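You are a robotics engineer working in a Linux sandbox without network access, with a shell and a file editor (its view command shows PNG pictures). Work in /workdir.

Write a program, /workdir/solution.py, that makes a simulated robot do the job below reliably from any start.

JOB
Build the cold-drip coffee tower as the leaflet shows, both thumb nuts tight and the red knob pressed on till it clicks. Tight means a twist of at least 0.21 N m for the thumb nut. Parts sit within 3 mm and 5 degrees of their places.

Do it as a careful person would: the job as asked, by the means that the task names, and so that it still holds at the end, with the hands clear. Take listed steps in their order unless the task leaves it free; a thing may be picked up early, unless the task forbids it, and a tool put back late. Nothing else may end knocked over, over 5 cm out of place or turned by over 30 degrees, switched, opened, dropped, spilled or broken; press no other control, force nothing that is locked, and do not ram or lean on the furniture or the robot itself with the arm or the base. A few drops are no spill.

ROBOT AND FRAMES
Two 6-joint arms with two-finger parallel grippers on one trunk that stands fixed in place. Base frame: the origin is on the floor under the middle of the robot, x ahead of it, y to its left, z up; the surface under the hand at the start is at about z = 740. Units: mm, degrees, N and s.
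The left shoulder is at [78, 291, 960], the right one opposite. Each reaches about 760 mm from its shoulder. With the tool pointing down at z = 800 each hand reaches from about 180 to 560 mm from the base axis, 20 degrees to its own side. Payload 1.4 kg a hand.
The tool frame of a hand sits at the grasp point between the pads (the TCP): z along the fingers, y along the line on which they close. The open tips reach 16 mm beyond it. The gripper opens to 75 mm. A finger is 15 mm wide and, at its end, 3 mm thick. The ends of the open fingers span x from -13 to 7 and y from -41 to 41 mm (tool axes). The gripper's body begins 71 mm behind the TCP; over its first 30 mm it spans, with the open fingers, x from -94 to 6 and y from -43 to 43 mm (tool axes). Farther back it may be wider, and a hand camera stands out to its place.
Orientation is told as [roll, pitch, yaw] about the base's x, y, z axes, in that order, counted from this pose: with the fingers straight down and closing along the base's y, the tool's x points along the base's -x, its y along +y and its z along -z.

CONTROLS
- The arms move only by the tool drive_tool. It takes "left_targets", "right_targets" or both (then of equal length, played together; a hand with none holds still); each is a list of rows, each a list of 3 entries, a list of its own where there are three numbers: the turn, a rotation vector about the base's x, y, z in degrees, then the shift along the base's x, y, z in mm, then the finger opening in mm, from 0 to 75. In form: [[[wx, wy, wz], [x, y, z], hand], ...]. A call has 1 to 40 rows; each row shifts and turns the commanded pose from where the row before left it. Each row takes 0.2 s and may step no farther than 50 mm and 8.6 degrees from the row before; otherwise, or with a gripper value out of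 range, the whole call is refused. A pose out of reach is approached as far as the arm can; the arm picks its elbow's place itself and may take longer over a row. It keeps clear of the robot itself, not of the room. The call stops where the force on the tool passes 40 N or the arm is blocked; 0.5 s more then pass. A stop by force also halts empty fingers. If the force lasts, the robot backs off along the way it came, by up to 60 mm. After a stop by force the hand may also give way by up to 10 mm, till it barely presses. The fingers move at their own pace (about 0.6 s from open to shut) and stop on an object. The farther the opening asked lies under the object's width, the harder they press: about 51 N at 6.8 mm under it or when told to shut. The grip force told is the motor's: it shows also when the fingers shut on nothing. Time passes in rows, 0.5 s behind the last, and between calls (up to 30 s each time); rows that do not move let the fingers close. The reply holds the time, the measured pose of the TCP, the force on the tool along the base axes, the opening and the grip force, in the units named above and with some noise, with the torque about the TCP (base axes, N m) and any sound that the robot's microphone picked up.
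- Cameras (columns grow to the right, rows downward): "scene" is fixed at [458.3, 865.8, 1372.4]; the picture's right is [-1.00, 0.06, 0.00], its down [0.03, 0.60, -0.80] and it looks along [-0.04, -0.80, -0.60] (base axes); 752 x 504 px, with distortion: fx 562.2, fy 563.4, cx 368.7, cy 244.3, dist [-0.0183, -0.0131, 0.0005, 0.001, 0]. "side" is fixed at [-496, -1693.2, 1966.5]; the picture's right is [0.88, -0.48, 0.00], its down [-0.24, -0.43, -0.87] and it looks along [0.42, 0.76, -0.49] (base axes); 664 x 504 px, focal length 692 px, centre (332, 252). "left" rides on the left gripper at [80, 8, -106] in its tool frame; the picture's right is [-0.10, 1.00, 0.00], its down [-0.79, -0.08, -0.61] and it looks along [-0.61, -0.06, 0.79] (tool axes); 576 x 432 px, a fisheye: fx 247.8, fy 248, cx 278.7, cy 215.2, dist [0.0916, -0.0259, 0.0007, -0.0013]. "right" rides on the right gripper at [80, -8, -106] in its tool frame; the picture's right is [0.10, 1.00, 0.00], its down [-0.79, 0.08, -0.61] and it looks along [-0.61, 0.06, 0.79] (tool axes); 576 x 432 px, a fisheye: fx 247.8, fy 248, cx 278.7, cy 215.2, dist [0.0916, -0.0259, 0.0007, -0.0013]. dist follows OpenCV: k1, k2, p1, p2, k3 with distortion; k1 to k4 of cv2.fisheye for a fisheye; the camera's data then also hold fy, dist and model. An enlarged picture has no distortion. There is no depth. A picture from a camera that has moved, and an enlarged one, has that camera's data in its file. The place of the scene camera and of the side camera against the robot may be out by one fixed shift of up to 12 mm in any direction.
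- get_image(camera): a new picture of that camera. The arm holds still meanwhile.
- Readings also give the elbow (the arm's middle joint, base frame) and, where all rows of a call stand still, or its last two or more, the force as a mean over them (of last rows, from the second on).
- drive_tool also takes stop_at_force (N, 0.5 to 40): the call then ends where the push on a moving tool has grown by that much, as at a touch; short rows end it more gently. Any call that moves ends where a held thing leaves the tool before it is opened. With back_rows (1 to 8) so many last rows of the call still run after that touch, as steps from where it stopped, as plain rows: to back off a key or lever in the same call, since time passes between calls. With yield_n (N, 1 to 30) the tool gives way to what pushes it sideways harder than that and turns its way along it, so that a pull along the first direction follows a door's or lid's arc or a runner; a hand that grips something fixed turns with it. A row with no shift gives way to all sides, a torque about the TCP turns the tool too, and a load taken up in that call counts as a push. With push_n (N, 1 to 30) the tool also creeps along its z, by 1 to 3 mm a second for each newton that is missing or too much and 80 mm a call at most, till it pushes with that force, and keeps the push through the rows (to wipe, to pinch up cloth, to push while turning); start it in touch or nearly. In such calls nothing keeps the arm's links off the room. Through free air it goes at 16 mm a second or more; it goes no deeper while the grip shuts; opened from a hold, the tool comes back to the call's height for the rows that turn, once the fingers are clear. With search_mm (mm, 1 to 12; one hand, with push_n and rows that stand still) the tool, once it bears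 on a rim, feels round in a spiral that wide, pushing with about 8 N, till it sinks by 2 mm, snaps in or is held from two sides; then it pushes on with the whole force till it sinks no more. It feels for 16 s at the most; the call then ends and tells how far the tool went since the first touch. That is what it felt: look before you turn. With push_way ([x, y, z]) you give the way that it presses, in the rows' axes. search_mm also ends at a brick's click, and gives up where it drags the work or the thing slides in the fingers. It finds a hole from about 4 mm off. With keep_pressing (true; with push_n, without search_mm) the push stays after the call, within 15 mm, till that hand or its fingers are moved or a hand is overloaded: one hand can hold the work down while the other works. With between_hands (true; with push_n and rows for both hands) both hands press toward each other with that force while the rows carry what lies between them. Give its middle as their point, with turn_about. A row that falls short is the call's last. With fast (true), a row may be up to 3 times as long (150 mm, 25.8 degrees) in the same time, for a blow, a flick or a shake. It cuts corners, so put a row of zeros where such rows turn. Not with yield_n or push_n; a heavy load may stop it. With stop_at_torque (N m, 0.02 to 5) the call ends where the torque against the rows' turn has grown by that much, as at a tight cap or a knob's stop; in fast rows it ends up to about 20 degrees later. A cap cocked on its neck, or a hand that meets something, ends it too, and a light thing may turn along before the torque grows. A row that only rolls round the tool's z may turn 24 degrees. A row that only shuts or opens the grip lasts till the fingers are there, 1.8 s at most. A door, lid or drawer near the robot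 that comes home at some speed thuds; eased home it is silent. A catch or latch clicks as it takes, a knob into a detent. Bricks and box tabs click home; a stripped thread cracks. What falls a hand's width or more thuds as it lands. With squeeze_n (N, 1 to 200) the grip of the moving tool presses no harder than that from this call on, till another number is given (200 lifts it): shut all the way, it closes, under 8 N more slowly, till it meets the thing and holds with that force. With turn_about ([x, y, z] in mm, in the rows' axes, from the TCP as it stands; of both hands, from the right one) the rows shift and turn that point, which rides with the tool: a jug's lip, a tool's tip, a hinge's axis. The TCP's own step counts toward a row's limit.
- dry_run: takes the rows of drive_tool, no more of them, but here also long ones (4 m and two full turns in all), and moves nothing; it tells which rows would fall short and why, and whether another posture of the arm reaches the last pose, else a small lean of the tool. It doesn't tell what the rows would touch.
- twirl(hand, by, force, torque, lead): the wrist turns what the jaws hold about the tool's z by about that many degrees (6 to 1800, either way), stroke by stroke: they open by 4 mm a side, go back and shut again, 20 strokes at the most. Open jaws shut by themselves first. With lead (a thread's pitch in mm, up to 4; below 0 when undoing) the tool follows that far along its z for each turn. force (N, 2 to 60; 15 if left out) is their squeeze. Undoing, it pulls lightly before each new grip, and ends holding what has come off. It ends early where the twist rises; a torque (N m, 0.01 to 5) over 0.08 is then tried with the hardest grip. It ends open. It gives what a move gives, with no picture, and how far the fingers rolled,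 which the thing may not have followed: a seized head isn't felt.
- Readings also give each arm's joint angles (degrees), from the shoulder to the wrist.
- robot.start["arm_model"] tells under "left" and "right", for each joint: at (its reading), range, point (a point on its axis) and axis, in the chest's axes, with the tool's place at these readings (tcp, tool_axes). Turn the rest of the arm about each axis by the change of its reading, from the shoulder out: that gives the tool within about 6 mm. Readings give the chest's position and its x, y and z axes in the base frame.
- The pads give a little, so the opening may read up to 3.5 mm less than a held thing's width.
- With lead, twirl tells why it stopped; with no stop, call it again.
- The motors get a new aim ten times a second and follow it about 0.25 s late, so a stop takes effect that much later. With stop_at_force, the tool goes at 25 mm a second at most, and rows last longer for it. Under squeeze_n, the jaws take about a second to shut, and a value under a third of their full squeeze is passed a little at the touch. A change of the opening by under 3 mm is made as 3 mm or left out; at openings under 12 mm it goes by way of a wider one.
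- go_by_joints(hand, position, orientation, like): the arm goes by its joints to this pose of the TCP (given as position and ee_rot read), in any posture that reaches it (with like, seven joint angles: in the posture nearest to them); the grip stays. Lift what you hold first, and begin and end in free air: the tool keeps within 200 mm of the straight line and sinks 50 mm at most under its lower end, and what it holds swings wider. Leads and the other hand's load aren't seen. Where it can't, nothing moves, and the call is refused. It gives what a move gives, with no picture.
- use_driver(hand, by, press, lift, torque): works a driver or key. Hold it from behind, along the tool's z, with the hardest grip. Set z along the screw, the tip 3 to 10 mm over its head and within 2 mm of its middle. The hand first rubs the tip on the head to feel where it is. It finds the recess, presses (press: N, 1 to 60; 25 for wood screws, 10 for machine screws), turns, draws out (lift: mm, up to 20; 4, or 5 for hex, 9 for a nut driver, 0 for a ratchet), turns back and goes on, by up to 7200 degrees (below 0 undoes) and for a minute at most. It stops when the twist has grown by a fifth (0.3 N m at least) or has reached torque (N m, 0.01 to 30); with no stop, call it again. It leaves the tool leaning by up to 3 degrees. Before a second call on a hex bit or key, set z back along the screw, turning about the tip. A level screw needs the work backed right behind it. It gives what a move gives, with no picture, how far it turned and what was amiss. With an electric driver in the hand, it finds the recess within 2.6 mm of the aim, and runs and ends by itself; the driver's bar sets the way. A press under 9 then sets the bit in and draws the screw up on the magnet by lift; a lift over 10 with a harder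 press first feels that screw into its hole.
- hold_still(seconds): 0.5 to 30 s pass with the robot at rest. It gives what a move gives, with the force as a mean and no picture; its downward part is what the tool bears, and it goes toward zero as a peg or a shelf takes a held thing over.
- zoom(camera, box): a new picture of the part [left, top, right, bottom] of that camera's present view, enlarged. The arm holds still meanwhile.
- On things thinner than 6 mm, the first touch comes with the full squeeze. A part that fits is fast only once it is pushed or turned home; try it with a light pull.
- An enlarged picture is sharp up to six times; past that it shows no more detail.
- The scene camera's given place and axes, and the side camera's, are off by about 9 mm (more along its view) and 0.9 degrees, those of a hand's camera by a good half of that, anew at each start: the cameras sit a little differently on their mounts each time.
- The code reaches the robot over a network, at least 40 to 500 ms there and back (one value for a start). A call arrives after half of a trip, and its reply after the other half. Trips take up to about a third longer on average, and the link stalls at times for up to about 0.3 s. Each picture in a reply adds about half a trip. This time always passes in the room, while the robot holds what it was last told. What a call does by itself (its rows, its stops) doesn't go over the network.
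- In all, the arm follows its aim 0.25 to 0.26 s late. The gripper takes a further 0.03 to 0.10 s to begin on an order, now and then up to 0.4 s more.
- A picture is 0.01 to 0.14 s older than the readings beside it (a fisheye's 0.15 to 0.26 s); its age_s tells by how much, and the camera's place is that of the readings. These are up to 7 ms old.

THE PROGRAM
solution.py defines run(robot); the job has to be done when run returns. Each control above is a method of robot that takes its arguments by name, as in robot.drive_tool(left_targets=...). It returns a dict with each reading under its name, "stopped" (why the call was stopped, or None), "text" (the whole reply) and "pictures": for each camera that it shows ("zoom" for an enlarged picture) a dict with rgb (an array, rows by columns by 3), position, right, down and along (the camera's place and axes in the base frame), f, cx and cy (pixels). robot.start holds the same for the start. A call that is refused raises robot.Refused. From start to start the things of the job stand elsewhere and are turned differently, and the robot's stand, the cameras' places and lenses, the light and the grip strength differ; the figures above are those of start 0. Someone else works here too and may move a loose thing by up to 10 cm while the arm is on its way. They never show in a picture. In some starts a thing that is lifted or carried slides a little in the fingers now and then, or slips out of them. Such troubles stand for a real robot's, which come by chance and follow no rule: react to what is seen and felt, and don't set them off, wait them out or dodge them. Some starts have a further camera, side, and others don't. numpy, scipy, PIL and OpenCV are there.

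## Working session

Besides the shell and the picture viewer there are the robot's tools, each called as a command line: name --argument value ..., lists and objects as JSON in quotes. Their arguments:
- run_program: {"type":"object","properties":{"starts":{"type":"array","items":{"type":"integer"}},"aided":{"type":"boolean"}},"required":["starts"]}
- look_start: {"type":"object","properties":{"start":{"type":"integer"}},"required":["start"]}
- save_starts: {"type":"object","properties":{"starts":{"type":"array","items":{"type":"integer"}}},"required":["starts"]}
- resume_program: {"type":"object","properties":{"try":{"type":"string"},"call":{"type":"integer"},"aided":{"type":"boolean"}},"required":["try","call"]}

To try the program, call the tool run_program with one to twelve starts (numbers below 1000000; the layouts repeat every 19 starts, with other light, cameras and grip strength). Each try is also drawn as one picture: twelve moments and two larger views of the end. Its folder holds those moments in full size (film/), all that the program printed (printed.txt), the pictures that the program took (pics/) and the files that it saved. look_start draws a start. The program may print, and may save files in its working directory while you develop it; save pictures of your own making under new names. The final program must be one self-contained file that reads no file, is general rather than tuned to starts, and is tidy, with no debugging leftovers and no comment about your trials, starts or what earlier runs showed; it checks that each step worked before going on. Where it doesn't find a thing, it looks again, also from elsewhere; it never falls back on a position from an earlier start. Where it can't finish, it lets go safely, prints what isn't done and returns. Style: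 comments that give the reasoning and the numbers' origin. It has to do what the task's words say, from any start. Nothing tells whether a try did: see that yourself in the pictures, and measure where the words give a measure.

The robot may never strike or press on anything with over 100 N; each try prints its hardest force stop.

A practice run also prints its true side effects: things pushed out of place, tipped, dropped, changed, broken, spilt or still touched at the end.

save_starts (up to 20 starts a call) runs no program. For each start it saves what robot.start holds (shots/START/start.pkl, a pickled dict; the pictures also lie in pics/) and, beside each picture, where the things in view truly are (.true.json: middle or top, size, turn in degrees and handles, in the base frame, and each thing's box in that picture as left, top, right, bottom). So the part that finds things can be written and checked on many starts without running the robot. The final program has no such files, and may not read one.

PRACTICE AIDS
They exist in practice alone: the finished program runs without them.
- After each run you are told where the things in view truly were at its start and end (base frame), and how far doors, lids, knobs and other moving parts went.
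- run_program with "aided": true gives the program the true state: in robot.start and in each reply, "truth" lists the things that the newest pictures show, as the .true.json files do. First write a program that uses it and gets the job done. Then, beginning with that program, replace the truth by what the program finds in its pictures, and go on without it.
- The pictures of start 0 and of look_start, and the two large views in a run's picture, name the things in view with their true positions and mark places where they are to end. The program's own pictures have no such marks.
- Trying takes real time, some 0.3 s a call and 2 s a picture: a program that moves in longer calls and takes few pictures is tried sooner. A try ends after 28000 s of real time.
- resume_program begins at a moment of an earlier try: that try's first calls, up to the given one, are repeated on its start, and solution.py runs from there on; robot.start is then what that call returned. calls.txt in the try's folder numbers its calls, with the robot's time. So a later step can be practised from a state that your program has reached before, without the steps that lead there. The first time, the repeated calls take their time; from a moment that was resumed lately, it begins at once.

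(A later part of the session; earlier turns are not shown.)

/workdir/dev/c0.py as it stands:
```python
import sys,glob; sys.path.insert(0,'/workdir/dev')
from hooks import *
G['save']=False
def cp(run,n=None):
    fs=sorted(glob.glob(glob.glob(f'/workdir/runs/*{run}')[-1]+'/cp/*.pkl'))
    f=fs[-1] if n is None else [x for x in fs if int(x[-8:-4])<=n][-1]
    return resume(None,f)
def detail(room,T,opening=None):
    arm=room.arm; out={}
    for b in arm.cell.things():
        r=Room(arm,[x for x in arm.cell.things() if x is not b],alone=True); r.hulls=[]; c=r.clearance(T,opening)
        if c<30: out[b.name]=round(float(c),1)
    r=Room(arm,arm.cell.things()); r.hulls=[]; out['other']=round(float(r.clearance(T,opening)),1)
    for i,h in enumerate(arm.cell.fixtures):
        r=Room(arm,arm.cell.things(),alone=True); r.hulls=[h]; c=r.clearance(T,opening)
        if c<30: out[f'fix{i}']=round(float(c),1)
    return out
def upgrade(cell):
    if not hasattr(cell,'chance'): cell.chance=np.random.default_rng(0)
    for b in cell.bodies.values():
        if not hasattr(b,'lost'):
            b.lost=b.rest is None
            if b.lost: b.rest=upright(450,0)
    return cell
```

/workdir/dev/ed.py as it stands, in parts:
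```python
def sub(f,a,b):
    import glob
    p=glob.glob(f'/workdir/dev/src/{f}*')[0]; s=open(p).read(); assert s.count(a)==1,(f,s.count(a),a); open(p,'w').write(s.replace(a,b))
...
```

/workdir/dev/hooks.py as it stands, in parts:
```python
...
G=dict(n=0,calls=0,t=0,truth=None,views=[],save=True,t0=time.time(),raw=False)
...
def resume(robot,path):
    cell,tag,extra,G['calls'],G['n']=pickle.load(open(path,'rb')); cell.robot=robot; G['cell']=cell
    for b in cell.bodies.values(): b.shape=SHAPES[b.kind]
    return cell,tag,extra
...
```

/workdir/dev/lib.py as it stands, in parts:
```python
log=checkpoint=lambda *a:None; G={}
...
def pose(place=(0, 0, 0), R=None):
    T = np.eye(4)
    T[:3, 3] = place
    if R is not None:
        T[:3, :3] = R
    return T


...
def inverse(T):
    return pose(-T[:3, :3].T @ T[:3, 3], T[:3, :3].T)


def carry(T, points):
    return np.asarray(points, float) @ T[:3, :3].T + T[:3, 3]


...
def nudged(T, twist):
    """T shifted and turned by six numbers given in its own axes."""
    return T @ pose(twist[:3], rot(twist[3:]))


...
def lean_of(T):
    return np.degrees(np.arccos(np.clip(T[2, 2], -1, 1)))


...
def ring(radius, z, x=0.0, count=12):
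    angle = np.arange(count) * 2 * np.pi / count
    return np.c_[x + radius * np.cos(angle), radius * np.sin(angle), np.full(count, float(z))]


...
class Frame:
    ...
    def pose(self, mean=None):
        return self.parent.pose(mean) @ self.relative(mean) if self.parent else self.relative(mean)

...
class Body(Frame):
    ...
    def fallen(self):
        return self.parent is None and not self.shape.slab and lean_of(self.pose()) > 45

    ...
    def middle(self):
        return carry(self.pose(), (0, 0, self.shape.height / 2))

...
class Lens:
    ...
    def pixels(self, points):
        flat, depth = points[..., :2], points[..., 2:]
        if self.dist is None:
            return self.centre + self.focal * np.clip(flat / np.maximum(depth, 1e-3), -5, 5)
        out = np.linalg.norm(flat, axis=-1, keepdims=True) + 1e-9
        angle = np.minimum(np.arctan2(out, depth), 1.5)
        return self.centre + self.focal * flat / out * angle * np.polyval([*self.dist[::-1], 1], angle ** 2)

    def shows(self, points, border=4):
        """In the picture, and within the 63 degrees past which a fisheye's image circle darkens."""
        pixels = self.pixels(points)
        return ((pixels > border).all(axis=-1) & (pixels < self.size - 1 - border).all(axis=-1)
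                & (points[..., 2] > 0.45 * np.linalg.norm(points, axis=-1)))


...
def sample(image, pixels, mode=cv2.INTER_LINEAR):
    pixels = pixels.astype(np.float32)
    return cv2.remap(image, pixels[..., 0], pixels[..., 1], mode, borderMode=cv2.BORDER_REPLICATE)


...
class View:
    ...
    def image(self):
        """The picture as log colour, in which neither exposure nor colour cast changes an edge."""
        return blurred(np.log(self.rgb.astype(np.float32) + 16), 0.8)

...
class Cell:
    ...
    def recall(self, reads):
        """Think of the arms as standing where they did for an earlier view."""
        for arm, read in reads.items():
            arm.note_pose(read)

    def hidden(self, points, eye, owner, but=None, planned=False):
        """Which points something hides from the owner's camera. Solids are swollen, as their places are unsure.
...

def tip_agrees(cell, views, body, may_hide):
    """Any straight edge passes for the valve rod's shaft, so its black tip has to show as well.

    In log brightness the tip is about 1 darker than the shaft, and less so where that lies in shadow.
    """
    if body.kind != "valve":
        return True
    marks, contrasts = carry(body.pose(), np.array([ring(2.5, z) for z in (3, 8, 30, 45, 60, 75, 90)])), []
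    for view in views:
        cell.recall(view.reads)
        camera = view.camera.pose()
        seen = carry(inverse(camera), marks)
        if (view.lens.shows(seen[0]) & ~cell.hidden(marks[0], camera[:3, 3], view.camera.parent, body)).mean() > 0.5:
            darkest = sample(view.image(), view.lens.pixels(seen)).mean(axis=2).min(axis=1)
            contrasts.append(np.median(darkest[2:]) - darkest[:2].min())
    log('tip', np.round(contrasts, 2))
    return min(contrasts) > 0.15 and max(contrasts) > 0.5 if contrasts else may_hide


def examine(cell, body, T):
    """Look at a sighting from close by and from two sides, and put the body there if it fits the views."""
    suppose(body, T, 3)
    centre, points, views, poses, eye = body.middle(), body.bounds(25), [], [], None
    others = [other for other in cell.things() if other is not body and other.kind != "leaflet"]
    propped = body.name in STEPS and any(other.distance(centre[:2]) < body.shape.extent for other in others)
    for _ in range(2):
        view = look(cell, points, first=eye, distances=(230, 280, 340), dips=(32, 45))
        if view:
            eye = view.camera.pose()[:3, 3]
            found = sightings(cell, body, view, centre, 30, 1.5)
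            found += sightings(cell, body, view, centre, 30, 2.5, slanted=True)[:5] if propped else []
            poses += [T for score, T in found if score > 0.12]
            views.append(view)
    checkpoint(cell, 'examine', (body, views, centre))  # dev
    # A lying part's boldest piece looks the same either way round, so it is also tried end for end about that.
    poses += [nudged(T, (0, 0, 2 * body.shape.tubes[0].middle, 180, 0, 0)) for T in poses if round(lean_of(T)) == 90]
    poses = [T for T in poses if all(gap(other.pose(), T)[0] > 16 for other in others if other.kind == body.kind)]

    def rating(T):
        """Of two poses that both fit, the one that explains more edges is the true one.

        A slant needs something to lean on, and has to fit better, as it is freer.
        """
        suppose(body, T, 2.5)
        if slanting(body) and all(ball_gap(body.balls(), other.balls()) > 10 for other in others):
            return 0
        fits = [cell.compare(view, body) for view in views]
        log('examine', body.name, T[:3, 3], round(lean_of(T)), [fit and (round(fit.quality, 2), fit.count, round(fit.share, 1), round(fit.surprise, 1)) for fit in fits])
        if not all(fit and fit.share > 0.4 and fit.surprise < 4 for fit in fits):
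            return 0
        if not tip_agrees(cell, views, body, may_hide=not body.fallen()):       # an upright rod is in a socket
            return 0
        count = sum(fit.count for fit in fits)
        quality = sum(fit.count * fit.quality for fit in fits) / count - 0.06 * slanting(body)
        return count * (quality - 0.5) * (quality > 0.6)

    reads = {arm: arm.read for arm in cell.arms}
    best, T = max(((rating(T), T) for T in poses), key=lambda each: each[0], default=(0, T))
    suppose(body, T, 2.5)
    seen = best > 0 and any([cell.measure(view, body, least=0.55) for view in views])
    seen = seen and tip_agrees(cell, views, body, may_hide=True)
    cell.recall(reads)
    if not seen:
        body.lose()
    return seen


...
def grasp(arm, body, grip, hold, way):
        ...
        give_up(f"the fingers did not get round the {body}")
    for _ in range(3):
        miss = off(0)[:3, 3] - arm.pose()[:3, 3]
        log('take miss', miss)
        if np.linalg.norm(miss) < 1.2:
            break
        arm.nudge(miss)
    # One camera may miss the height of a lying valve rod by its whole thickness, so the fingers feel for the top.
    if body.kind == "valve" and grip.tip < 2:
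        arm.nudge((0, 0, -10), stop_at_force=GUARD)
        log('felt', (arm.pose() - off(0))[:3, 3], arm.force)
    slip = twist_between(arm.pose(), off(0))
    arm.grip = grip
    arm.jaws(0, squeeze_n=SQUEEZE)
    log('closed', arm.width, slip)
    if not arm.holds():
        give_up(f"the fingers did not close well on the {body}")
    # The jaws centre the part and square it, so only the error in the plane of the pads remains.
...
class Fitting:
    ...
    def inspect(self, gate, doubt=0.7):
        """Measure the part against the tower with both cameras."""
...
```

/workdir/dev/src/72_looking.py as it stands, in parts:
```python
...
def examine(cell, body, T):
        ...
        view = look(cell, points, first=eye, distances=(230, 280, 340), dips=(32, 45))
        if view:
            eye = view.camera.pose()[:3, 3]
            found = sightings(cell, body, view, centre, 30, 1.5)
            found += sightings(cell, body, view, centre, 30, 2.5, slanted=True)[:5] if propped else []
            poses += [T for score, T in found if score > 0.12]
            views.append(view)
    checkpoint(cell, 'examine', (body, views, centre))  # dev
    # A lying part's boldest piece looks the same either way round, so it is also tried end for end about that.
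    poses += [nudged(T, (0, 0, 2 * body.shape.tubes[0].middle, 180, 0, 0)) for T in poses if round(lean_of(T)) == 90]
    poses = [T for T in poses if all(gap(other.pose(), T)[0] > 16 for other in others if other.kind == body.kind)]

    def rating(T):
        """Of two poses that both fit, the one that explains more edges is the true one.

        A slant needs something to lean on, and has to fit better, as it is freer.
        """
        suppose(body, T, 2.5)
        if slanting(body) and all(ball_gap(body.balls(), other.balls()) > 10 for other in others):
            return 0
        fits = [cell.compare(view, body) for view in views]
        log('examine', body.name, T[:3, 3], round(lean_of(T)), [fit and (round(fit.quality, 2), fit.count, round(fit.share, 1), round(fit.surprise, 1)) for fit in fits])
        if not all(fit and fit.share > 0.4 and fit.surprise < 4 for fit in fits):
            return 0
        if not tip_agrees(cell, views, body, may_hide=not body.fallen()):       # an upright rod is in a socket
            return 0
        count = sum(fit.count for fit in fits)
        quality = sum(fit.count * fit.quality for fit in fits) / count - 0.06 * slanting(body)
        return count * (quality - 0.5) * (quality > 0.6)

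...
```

View /workdir/pics/m.png

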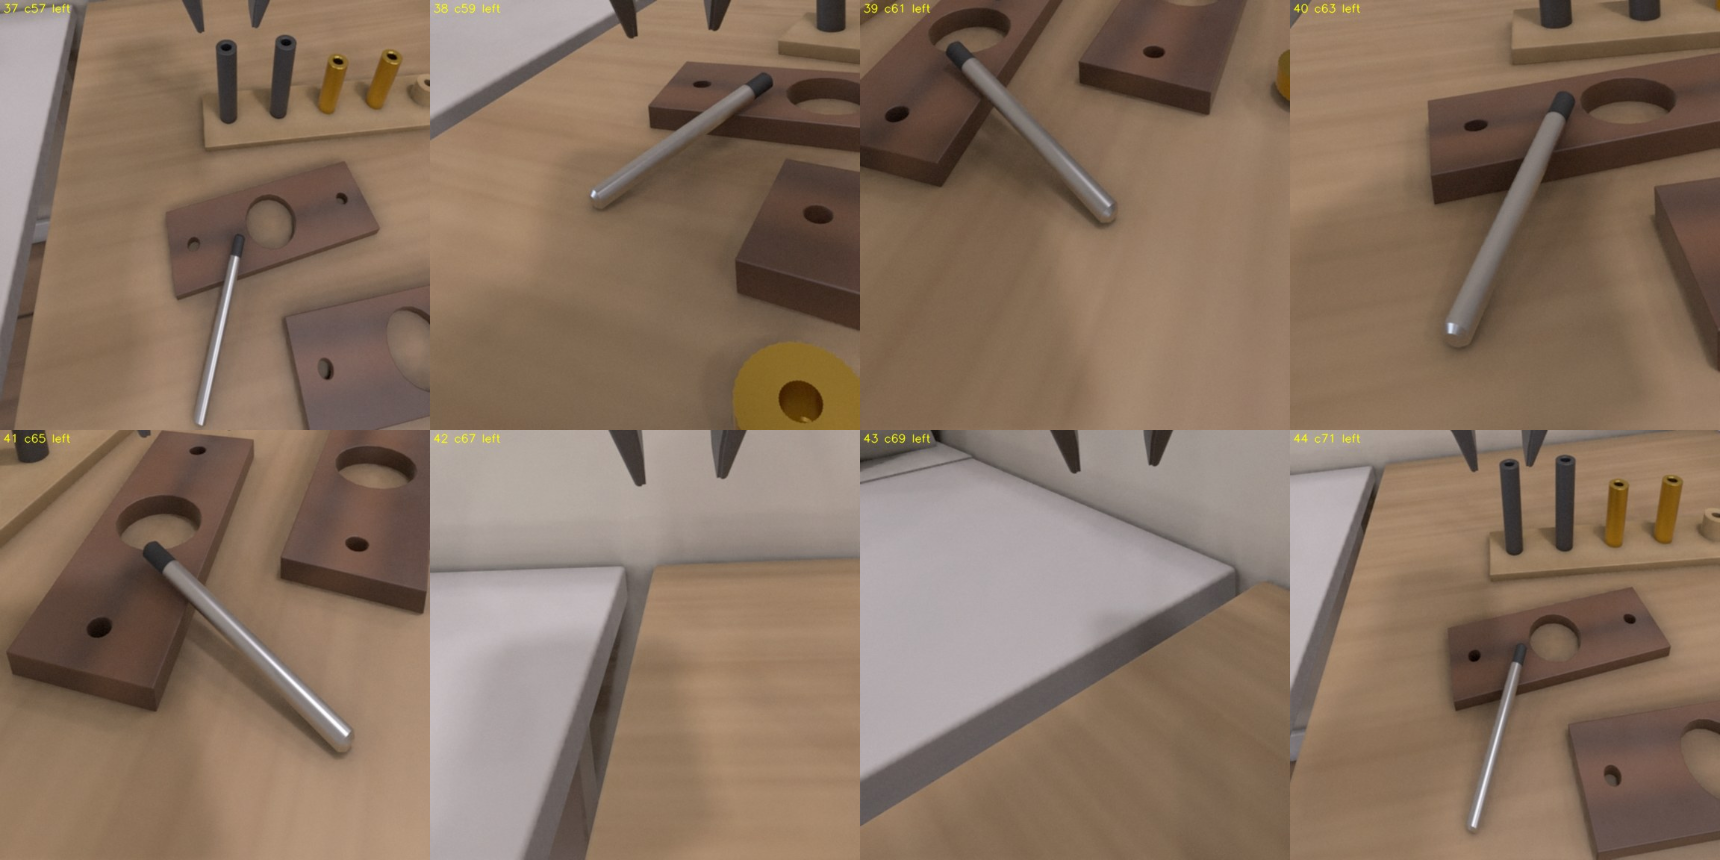

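```bash
cd /workdir/dev; cp lib.py lib_a.py; cat > /tmp/e.py <<'E'
from ed import *
s=open('src/72_looking.py').read()
a=s.index('def tip_agrees'); b=s.index('def examine')
s=s[:a]+'''def tip_contrasts(cell, views, rod):
    """How much darker than its shaft the valve rod's black tip is, in each view that can show it.

    In log brightness that is about 1, and less where the shaft lies in shadow.
    """
    marks, contrasts = carry(rod.pose(), np.array([ring(2.5, z) for z in (3, 8, 30, 45, 60, 75, 90)])), []
    for view in views:
        cell.recall(view.reads)
        camera = view.camera.pose()
        seen = carry(inverse(camera), marks)
        if (view.lens.shows(seen[0]) & ~cell.hidden(marks[0], camera[:3, 3], view.camera.parent, rod)).mean() > 0.5:
            darkest = sample(view.image(), view.lens.pixels(seen)).mean(axis=2).min(axis=1)
            contrasts.append(np.median(darkest[2:]) - darkest[:2].min())
    log('tip', np.round(contrasts, 2))
    return contrasts


'''+s[b:]
open('src/72_looking.py','w').write(s)
sub('72_looking','''        if not tip_agrees(cell, views, body, may_hide=not body.fallen()):       # an upright rod is in a socket
            return 0
''','''        # Any straight edge passes for the valve rod's shaft, so its tip has to show, unless it stands in a socket.
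        if rod and max(tip_contrasts(cell, views, body), default=not body.fallen()) < 0.5:
            return 0
''')
sub('72_looking','''    seen = seen and tip_agrees(cell, views, body, may_hide=True)
''','''    if seen and rod and (contrasts := tip_contrasts(cell, views, body)):        # now all views have to agree
        seen = min(contrasts) > 0.15 and max(contrasts) > 0.5
''')
sub('72_looking','''    poses += [nudged(T, (0, 0, 2 * body.shape.tubes[0].middle, 180, 0, 0)) for T in poses if round(lean_of(T)) == 90]
''','''    rod = body.kind == "valve"
    poses += [nudged(T, (0, 0, 2 * body.shape.tubes[0].middle, 180, 0, 0))
              for T in poses if abs(lean_of(T) - 90) < (16 if rod else 0.5)]
''')
sub('75_hands','''    if body.kind == "valve" and grip.tip < 2:
''','''    if body.kind == "valve" and grip.tip < 2 and arm.force[2] < 6:
''')
E
PYTHONPATH=. python3 /tmp/e.py; cd ..; python3 dev/build.py; cd dev; cat > q30.py <<'E'
from c0 import *
import glob,sys
G['verbose']=0; lib.log=lambda *a:None
fs=[f for f in sorted(glob.glob('/workdir/runs/05[56]*/cp/*.examine'))][int(sys.argv[1])::2]
for f in fs:
    cell,tag,(body,views,centre,truth)=resume(None,f)
    if len(views)<2 or body.kind!='valve': continue
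    t=[t for t in truth or [] if t['name']=='valve rod']
    d=np.linalg.norm((centre-t[0]['centre'])[:2]) if t else 999
    it=iter(views)
    def lk(*a,**k):
        w=next(it); cell.recall(w.reads); return w
    lib.look=lk
    ok=lib.examine(cell,body,body.pose())
    if ok or d<45: print(f[14:-8],'d',round(d),ok,*(('err',round(np.linalg.norm(body.middle()-t[0]['centre'])),round(lean_of(body.pose())),t[0]['tilt']) if ok else ()),flush=True)
    else: print('.',end='',flush=True)
E
for i in 0 1; do PYTHONPATH=.:$PYTHONPATH OMP_NUM_THREADS=1 timeout 420 python3 q30.py $i > /tmp/q30_$i.txt 2>&1 & done; wait; cat /tmp/q30_0.txt /tmp/q30_1.txt | sed -e 's/^\.*//' | sort; cat /tmp/q30_?.txt | grep -o '^\.*' | tr -d '\n' | wc -c
```

```text
055_start110/cp/0061 d 2 True err 17 103 101
055_start110/cp/0082 d 3 False
055_start110/cp/0107 d 2 True err 15 104 101
055_start110/cp/0125 d 42 False
055_start111/cp/0061 d 13 True err 7 89 90
055_start111/cp/0099 d 23 False
055_start111/cp/0103 d 7 True err 23 90 90
055_start111/cp/0188 d 2 True err 6 90 90
055_start111/cp/0198 d 40 True err 6 89 90
055_start112/cp/0063 d 8 True err 4 90 90
055_start112/cp/0080 d 8 True err 4 91 90
055_start113/cp/0063 d 3 True err 8 90 90
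055_start113/cp/0104 d 1 True err 8 94 93
055_start113/cp/0146 d 3 True err 7 90 90
055_start114/cp/0063 d 10 True err 26 56 86
055_start114/cp/0131 d 9 True err 9 90 90
055_start114/cp/0171 d 10 False
055_start115/cp/0064 d 10 False
055_start115/cp/0082 d 20 True err 15 77 81
055_start115/cp/0086 d 10 True err 14 109 81
055_start115/cp/0097 d 25 False
055_start115/cp/0101 d 16 True err 27 99 81
055_start115/cp/0141 d 18 True err 12 92 90
055_start115/cp/0162 d 19 True err 11 91 90
055_start115/cp/0166 d 18 False
055_start115/cp/0189 d 31 True err 20 89 90
056_start110/cp/0062 d 9 True err 8 98 97
056_start110/cp/0108 d 3 True err 5 90 90
056_start110/cp/0149 d 4 True err 5 88 90
056_start112/cp/0062 d 12 False
056_start112/cp/0066 d 21 True err 2 92 90
056_start112/cp/0108 d 4 True err 5 88 90
056_start112/cp/0148 d 4 True err 6 89 90
056_start115/cp/0067 d 9 True err 33 65 90
056_start115/cp/0088 d 13 True err 11 89 90
056_start116/cp/0064 d 10 True err 13 92 92
056_start116/cp/0102 d 12 True err 1 89 90
056_start116/cp/0151 d 8 True err 6 90 90
056_start117/cp/0064 d 6 True err 14 98 90
056_start118/cp/0061 d 11 True err 25 101 100
056_start118/cp/0065 d 27 False
056_start118/cp/0081 d 36 False
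056_start118/cp/0202 d 246 True err 237 103 100
33
```

```bash
cd /workdir/dev; cat > q31.py <<'E'
from c0 import *
import glob,sys,inspect,pickle
G['verbose']=0; lib.log=lambda *a:None
src=inspect.getsource(lib.examine)
LOOSE="if rod and max(tip_contrasts(cell, views, body), default=not body.fallen()) < 0.5:"
STRICT="if rod and not ((min(c) > 0.15 and max(c) > 0.5) if (c := tip_contrasts(cell, views, body)) else not body.fallen()):"
assert LOOSE in src
V={'v2':src.replace('rod = body.kind == "valve"','rod = False'),
   'strict':src.replace(LOOSE,STRICT).replace('(16 if rod else 0.5)','0.5'),
   'strictflip':src.replace(LOOSE,STRICT),
   'looseflip':src,
   'sfq':src.replace(LOOSE,STRICT).replace('return count * (quality - 0.5) * (quality > 0.6)','return (1 if rod else count) * (quality - 0.5) * (quality > 0.6)'),
   'lfq':src.replace('return count * (quality - 0.5) * (quality > 0.6)','return (1 if rod else count) * (quality - 0.5) * (quality > 0.6)')}
F={}
for k,s in V.items(): exec(s,lib.__dict__); F[k]=lib.examine
_s=lib.sightings; memo={}
def sg(cell,body,view,centre,reach,pitch,slanted=False):
    key=(view.n,slanted)
    if key not in memo: memo[key]=_s(cell,body,view,centre,reach,pitch,slanted)
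    return list(memo[key])
lib.sightings=sg
fs=[f for f in sorted(glob.glob('/workdir/runs/05[56]*/cp/*.examine'))][int(sys.argv[1])::2]
for f in fs:
    out=[]; memo.clear()
    for k in V:
        cell,tag,(body,views,centre,truth)=resume(None,f)
        if len(views)<2 or body.kind!='valve': break
        t=[t for t in truth or [] if t['name']=='valve rod']
        d=np.linalg.norm((centre-t[0]['centre'])[:2]) if t else 999
        it=iter(views)
        def lk(*a,**k):
            w=next(it); cell.recall(w.reads); return w
        lib.look=lk
        ok=F[k](cell,body,body.pose())
        out.append(f"{round(np.linalg.norm(body.middle()-t[0]['centre'])):3d}/{round(lean_of(body.pose()))-t[0]['tilt']:+4.0f}" if ok else '   -    ')
    if out: print('T' if d<45 else 'F',f[14:-8],f'{d:4.0f}',*out,sep=' | ',flush=True)
E
for i in 0 1; do PYTHONPATH=.:$PYTHONPATH OMP_NUM_THREADS=1 timeout 420 python3 q31.py $i > /tmp/q30_$i.txt 2>&1 & done; wait; cat /tmp/q30_0.txt /tmp/q30_1.txt | sort | grep -E "^T|[0-9]/ *[+-]"
```

```text
F | 055_start110/cp/0103 |   92 |  91/ -12 |    -     |    -     |    -     |    -     |    -    
F | 055_start110/cp/0113 |   86 |  97/ -33 |    -     |    -     |    -     |    -     |    -    
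F | 055_start110/cp/0117 |   67 |  94/ -11 |    -     |    -     |    -     |    -     |    -    
F | 055_start110/cp/0133 |  247 | 273/ -16 |    -     |    -     |    -     |    -     |    -    
F | 055_start114/cp/0103 |  196 | 205/  -4 |    -     |    -     |    -     |    -     |    -    
F | 055_start114/cp/0117 |  286 | 275/ -45 |    -     |    -     |    -     |    -     |    -    
F | 055_start114/cp/0123 |  313 | 322/  +3 |    -     |    -     |    -     |    -     |    -    
F | 056_start116/cp/0060 |  171 | 186/ -91 |    -     |    -     |    -     |    -     |    -    
F | 056_start118/cp/0093 |  233 | 227/  +8 |    -     |    -     |    -     |    -     |    -    
F | 056_start118/cp/0099 |  244 | 235/  -2 |    -     |    -     |    -     |    -     |    -    
F | 056_start118/cp/0104 |  340 | 315/-100 |    -     |    -     |    -     |    -     |    -    
F | 056_start118/cp/0111 |  225 | 200/ -26 | 257/ -70 | 261/ -77 |    -     | 261/ -77 | 261/ -77
F | 056_start118/cp/0122 |  244 | 241/  +6 |    -     |    -     |    -     |    -     |    -    
F | 056_start118/cp/0130 |  297 | 303/ -99 |    -     |    -     |    -     |    -     |    -    
F | 056_start118/cp/0136 |  236 | 232/  -5 |    -     |    -     |    -     |    -     |    -    
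F | 056_start118/cp/0140 |  253 | 238/ -22 |    -     |    -     |    -     |    -     |    -    
T | 055_start110/cp/0061 |    2 |  18/  +2 |  18/  +2 |  17/  +2 |  17/  +2 |  17/  +2 |  17/  +2
T | 055_start110/cp/0082 |    3 |  12/ -20 |   9/ -13 |    -     |    -     |    -     |    -    
T | 055_start110/cp/0107 |    2 |  15/  +2 |    -     |    -     |  15/  +3 |    -     |  15/  +3
T | 055_start110/cp/0125 |   42 |  82/-100 |    -     |    -     |    -     |    -     |    -    
T | 055_start111/cp/0061 |   13 |   5/  -1 |   7/  -1 |   7/  -1 |   7/  -1 |   7/  -1 |   7/  -1
T | 055_start111/cp/0099 |   23 |   9/  +4 |    -     |    -     |    -     |    -     |   2/  +0
T | 055_start111/cp/0103 |    7 |  22/  +7 |   9/  +2 |   9/  +2 |  23/  +0 |   9/  +2 |  23/  +0
T | 055_start111/cp/0188 |    2 |   6/  -1 |   7/  +0 |   6/  +0 |   6/  +0 |   6/  +0 |   6/  +0
T | 055_start111/cp/0198 |   40 |   7/  -1 |   7/  -1 |   6/  -1 |   6/  -1 |   7/  -1 |   7/  -1
T | 055_start112/cp/0063 |    8 |   4/  -1 |   4/  +0 |   4/  +0 |   4/  +0 |   4/  +0 |   4/  +0
T | 055_start112/cp/0080 |    8 |   4/  -2 |   4/  +1 |   4/  +1 |   4/  +1 |   4/  +1 |   4/  +1
T | 055_start113/cp/0063 |    3 |   9/  -1 |   8/  +0 |   8/  +0 |   8/  +0 |   8/  +0 |   8/  +0
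T | 055_start113/cp/0104 |    1 |   8/  +1 |   8/  +1 |   8/  +1 |   8/  +1 |   8/  +1 |   8/  +1
T | 055_start113/cp/0146 |    3 |   6/  -1 |   7/  +0 |   7/  +0 |   7/  +0 |   7/  +0 |   7/  +0
T | 055_start114/cp/0063 |   10 |   9/  -1 |   7/  -1 |  26/ -30 |  26/ -30 |   7/  -1 |   9/  -1
T | 055_start114/cp/0131 |    9 |  11/  -1 |   9/  +1 |   9/  +0 |   9/  +0 |   9/  +0 |   9/  +0
T | 055_start114/cp/0171 |   10 |  10/  +4 |   5/  -1 |   5/  -2 |    -     |   5/  -2 |    -    
T | 055_start115/cp/0064 |   10 |  14/  +1 |  10/  +0 |  10/  +0 |    -     |  10/  +0 |    -    
T | 055_start115/cp/0082 |   20 |  15/  +1 |    -     |    -     |  15/  -4 |    -     |  15/  -4
T | 055_start115/cp/0086 |   10 |  11/  -4 |  11/  -4 |  14/ +28 |  14/ +28 |  15/  +2 |  15/  +2
T | 055_start115/cp/0097 |   25 |  19/ +10 |    -     |    -     |    -     |    -     |    -    
T | 055_start115/cp/0101 |   16 |  27/ +18 |  27/ +18 |  27/ +18 |  27/ +18 |    -     |    -    
T | 055_start115/cp/0141 |   18 |  11/  +2 |  11/  +2 |  12/  +2 |  12/  +2 |  12/  +2 |  12/  +2
T | 055_start115/cp/0162 |   19 |  11/  +1 |  11/  +1 |  11/  +1 |  11/  +1 |  11/  +1 |  11/  +1
T | 055_start115/cp/0166 |   18 |   9/  +0 |    -     |    -     |    -     |    -     |    -    
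T | 055_start115/cp/0189 |   31 |  20/  -1 |  20/  -1 |  20/  -1 |  20/  -1 |  20/  -1 |  20/  -1
T | 056_start110/cp/0062 |    9 |   8/ -14 |   7/  +1 |   8/  +1 |   8/  +1 |   8/  +1 |   8/  +1
T | 056_start110/cp/0108 |    3 |   4/  -1 |   5/  +0 |   5/  +0 |   5/  +0 |   5/  +0 |   5/  +0
T | 056_start110/cp/0149 |    4 |   5/  -1 |   5/  -1 |   5/  -2 |   5/  -2 |   5/  -2 |   5/  -2
T | 056_start112/cp/0062 |   12 |    -     |    -     |    -     |    -     |    -     |    -    
T | 056_start112/cp/0066 |   21 |   2/  -2 |   2/  +2 |   2/  +2 |   2/  +2 |   3/  +2 |   3/  +2
T | 056_start112/cp/0108 |    4 |   6/  +1 |   5/  -2 |   5/  -2 |   5/  -2 |   5/  -2 |   5/  -2
T | 056_start112/cp/0148 |    4 |   7/  -1 |   6/  -1 |   6/  -1 |   6/  -1 |   6/  -1 |   6/  -1
T | 056_start115/cp/0067 |    9 |  12/  -1 |  34/ -26 |  33/ -25 |  33/ -25 |  12/  -2 |  12/  -2
T | 056_start115/cp/0088 |   13 |  13/  +0 |  13/  +0 |  11/  -1 |  11/  -1 |  11/  -1 |  11/  -1
T | 056_start116/cp/0064 |   10 |  18/  -5 |  13/  +0 |  13/  +0 |  13/  +0 |  13/  +0 |  13/  +0
T | 056_start116/cp/0102 |   12 |   3/  -1 |   1/  -1 |   1/  -1 |   1/  -1 |   1/  -1 |   1/  -1
T | 056_start116/cp/0151 |    8 |   7/  +0 |   6/  +0 |   6/  +0 |   6/  +0 |   7/  +0 |   7/  +0
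T | 056_start117/cp/0064 |    6 |  14/  +8 |  14/  +8 |  14/  +8 |  14/  +8 |  14/  +8 |  14/  +8
T | 056_start118/cp/0061 |   11 |  18/  -4 |  25/  +1 |  25/  +1 |  25/  +1 |  25/  +1 |  25/  +1
T | 056_start118/cp/0065 |   27 |  25/ -11 |    -     |   6/  +1 |    -     |   6/  +1 |    -    
T | 056_start118/cp/0081 |   36 |   6/ -17 |    -     |    -     |    -     |    -     |    -    
```

```bash
cd /workdir/dev; cat > /tmp/e.py <<'E'
from ed import *
s=open('src/72_looking.py').read()
a=s.index('def tip_contrasts'); b=s.index('def examine')
s=s[:a]+'''def tip_agrees(cell, views, rod, may_hide):
    """Any straight edge passes for the valve rod's shaft, so its black tip has to show as well.

    In log brightness the tip is about 1 darker than the shaft, and less so where that lies in shadow.
    """
    marks, contrasts = carry(rod.pose(), np.array([ring(2.5, z) for z in (3, 8, 30, 45, 60, 75, 90)])), []
    for view in views:
        cell.recall(view.reads)
        camera = view.camera.pose()
        seen = carry(inverse(camera), marks)
        if (view.lens.shows(seen[0]) & ~cell.hidden(marks[0], camera[:3, 3], view.camera.parent, rod)).mean() > 0.5:
            darkest = sample(view.image(), view.lens.pixels(seen)).mean(axis=2).min(axis=1)
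            contrasts.append(np.median(darkest[2:]) - darkest[:2].min())
    log('tip', np.round(contrasts, 2))
    return (min(contrasts) > 0.15 and max(contrasts) > 0.5) if contrasts else may_hide


'''+s[b:]
open('src/72_looking.py','w').write(s)
sub('72_looking','''        # Any straight edge passes for the valve rod's shaft, so its tip has to show, unless it stands in a socket.
        if rod and max(tip_contrasts(cell, views, body), default=not body.fallen()) < 0.5:
''','''        if rod and not tip_agrees(cell, views, body, may_hide=not body.fallen()):       # it may stand in a socket
''')
sub('72_looking','''    if seen and rod and (contrasts := tip_contrasts(cell, views, body)):        # now all views have to agree
        seen = min(contrasts) > 0.15 and max(contrasts) > 0.5
''','''    seen = seen and (not rod or tip_agrees(cell, views, body, may_hide=True))
''')
sub('72_looking','''        return count * (quality - 0.5) * (quality > 0.6)''','''        return (1 if rod else count) * (quality - 0.5) * (quality > 0.6)''')
sub('72_looking','''        """Of two poses that both fit, the one that explains more edges is the true one.
''','''        """Of two poses that both fit, the true one explains more edges; the plain valve rod's just fits better.
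''')
sub('72_looking','''    # A lying part's boldest piece looks the same either way round, so it is also tried end for end about that.
    rod = body.kind == "valve"
''','''    rod = body.kind == "valve"
    # A lying part's boldest piece looks the same either way round, so it is also tried end for end about that.
    # The valve rod is so long that it still lies nearly level when propped up.
''')
E
PYTHONPATH=. python3 /tmp/e.py; cd ..; python3 dev/build.py; python3 dev/build.py final; diff dev/sol_v2.py solution.py; awk 'length>120' solution.py | wc -l; grep -nE "\blog\(|checkpoint" solution.py | grep -v np.log; python3 -m pyflakes solution.py 2>&1 | head; python3 -c "import solution"; cd dev; sed -e "s/^fs=.*/fs=sorted(glob.glob('\/workdir\/runs\/056_start11[05]\/cp\/*.examine'))/" q30.py > q32.py; PYTHONPATH=.:$PYTHONPATH python3 q32.py; cp ../solution.py sol_v3.py; cp -r src src_v3
```

```text
2047a2048,2063
> def tip_agrees(cell, views, rod, may_hide):
>     """Any straight edge passes for the valve rod's shaft, so its black tip has to show as well.
> 
>     In log brightness the tip is about 1 darker than the shaft, and less so where that lies in shadow.
>     """
>     marks, contrasts = carry(rod.pose(), np.array([ring(2.5, z) for z in (3, 8, 30, 45, 60, 75, 90)])), []
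>     for view in views:
>         cell.recall(view.reads)
>         camera = view.camera.pose()
>         seen = carry(inverse(camera), marks)
>         if (view.lens.shows(seen[0]) & ~cell.hidden(marks[0], camera[:3, 3], view.camera.parent, rod)).mean() > 0.5:
>             darkest = sample(view.image(), view.lens.pixels(seen)).mean(axis=2).min(axis=1)
>             contrasts.append(np.median(darkest[2:]) - darkest[:2].min())
>     return (min(contrasts) > 0.15 and max(contrasts) > 0.5) if contrasts else may_hide
> 
> 
2061a2078
>     rod = body.kind == "valve"
2063c2080,2082
<     poses += [nudged(T, (0, 0, 2 * body.shape.tubes[0].middle, 180, 0, 0)) for T in poses if round(lean_of(T)) == 90]
---
>     # The valve rod is so long that it still lies nearly level when propped up.
>     poses += [nudged(T, (0, 0, 2 * body.shape.tubes[0].middle, 180, 0, 0))
>               for T in poses if abs(lean_of(T) - 90) < (16 if rod else 0.5)]
2067c2086
<         """Of two poses that both fit, the one that explains more edges is the true one.
---
>         """Of two poses that both fit, the true one explains more edges; the plain valve rod's just fits better.
2076a2096,2097
>         if rod and not tip_agrees(cell, views, body, may_hide=not body.fallen()):       # it may stand in a socket
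>             return 0
2079c2100
<         return count * (quality - 0.5) * (quality > 0.6)
---
>         return (1 if rod else count) * (quality - 0.5) * (quality > 0.6)
2084a2106
>     seen = seen and (not rod or tip_agrees(cell, views, body, may_hide=True))
2153a2176,2178
>     # One camera may miss the height of a lying valve rod by its whole thickness, so the fingers feel for the top.
>     if body.kind == "valve" and grip.tip < 2 and arm.force[2] < 6:
>         arm.nudge((0, 0, -10), stop_at_force=GUARD)
2828c2853
<     """Stand any held part on the table, the right way up. The valve rod cannot stand, so it stays in the hand."""
---
>     """Stand any held part on the table, the right way up. The valve rod topples easily, so it stays in the hand."""
0
python3.13: No module named pyflakes
056_start110/cp/0062 d 9 True err 8 98 97
056_start110/cp/0108 d 3 True err 5 90 90
056_start110/cp/0149 d 4 True err 5 88 90
056_start115/cp/0067 d 9 True err 12 88 90
056_start115/cp/0088 d 13 True err 11 89 90
```

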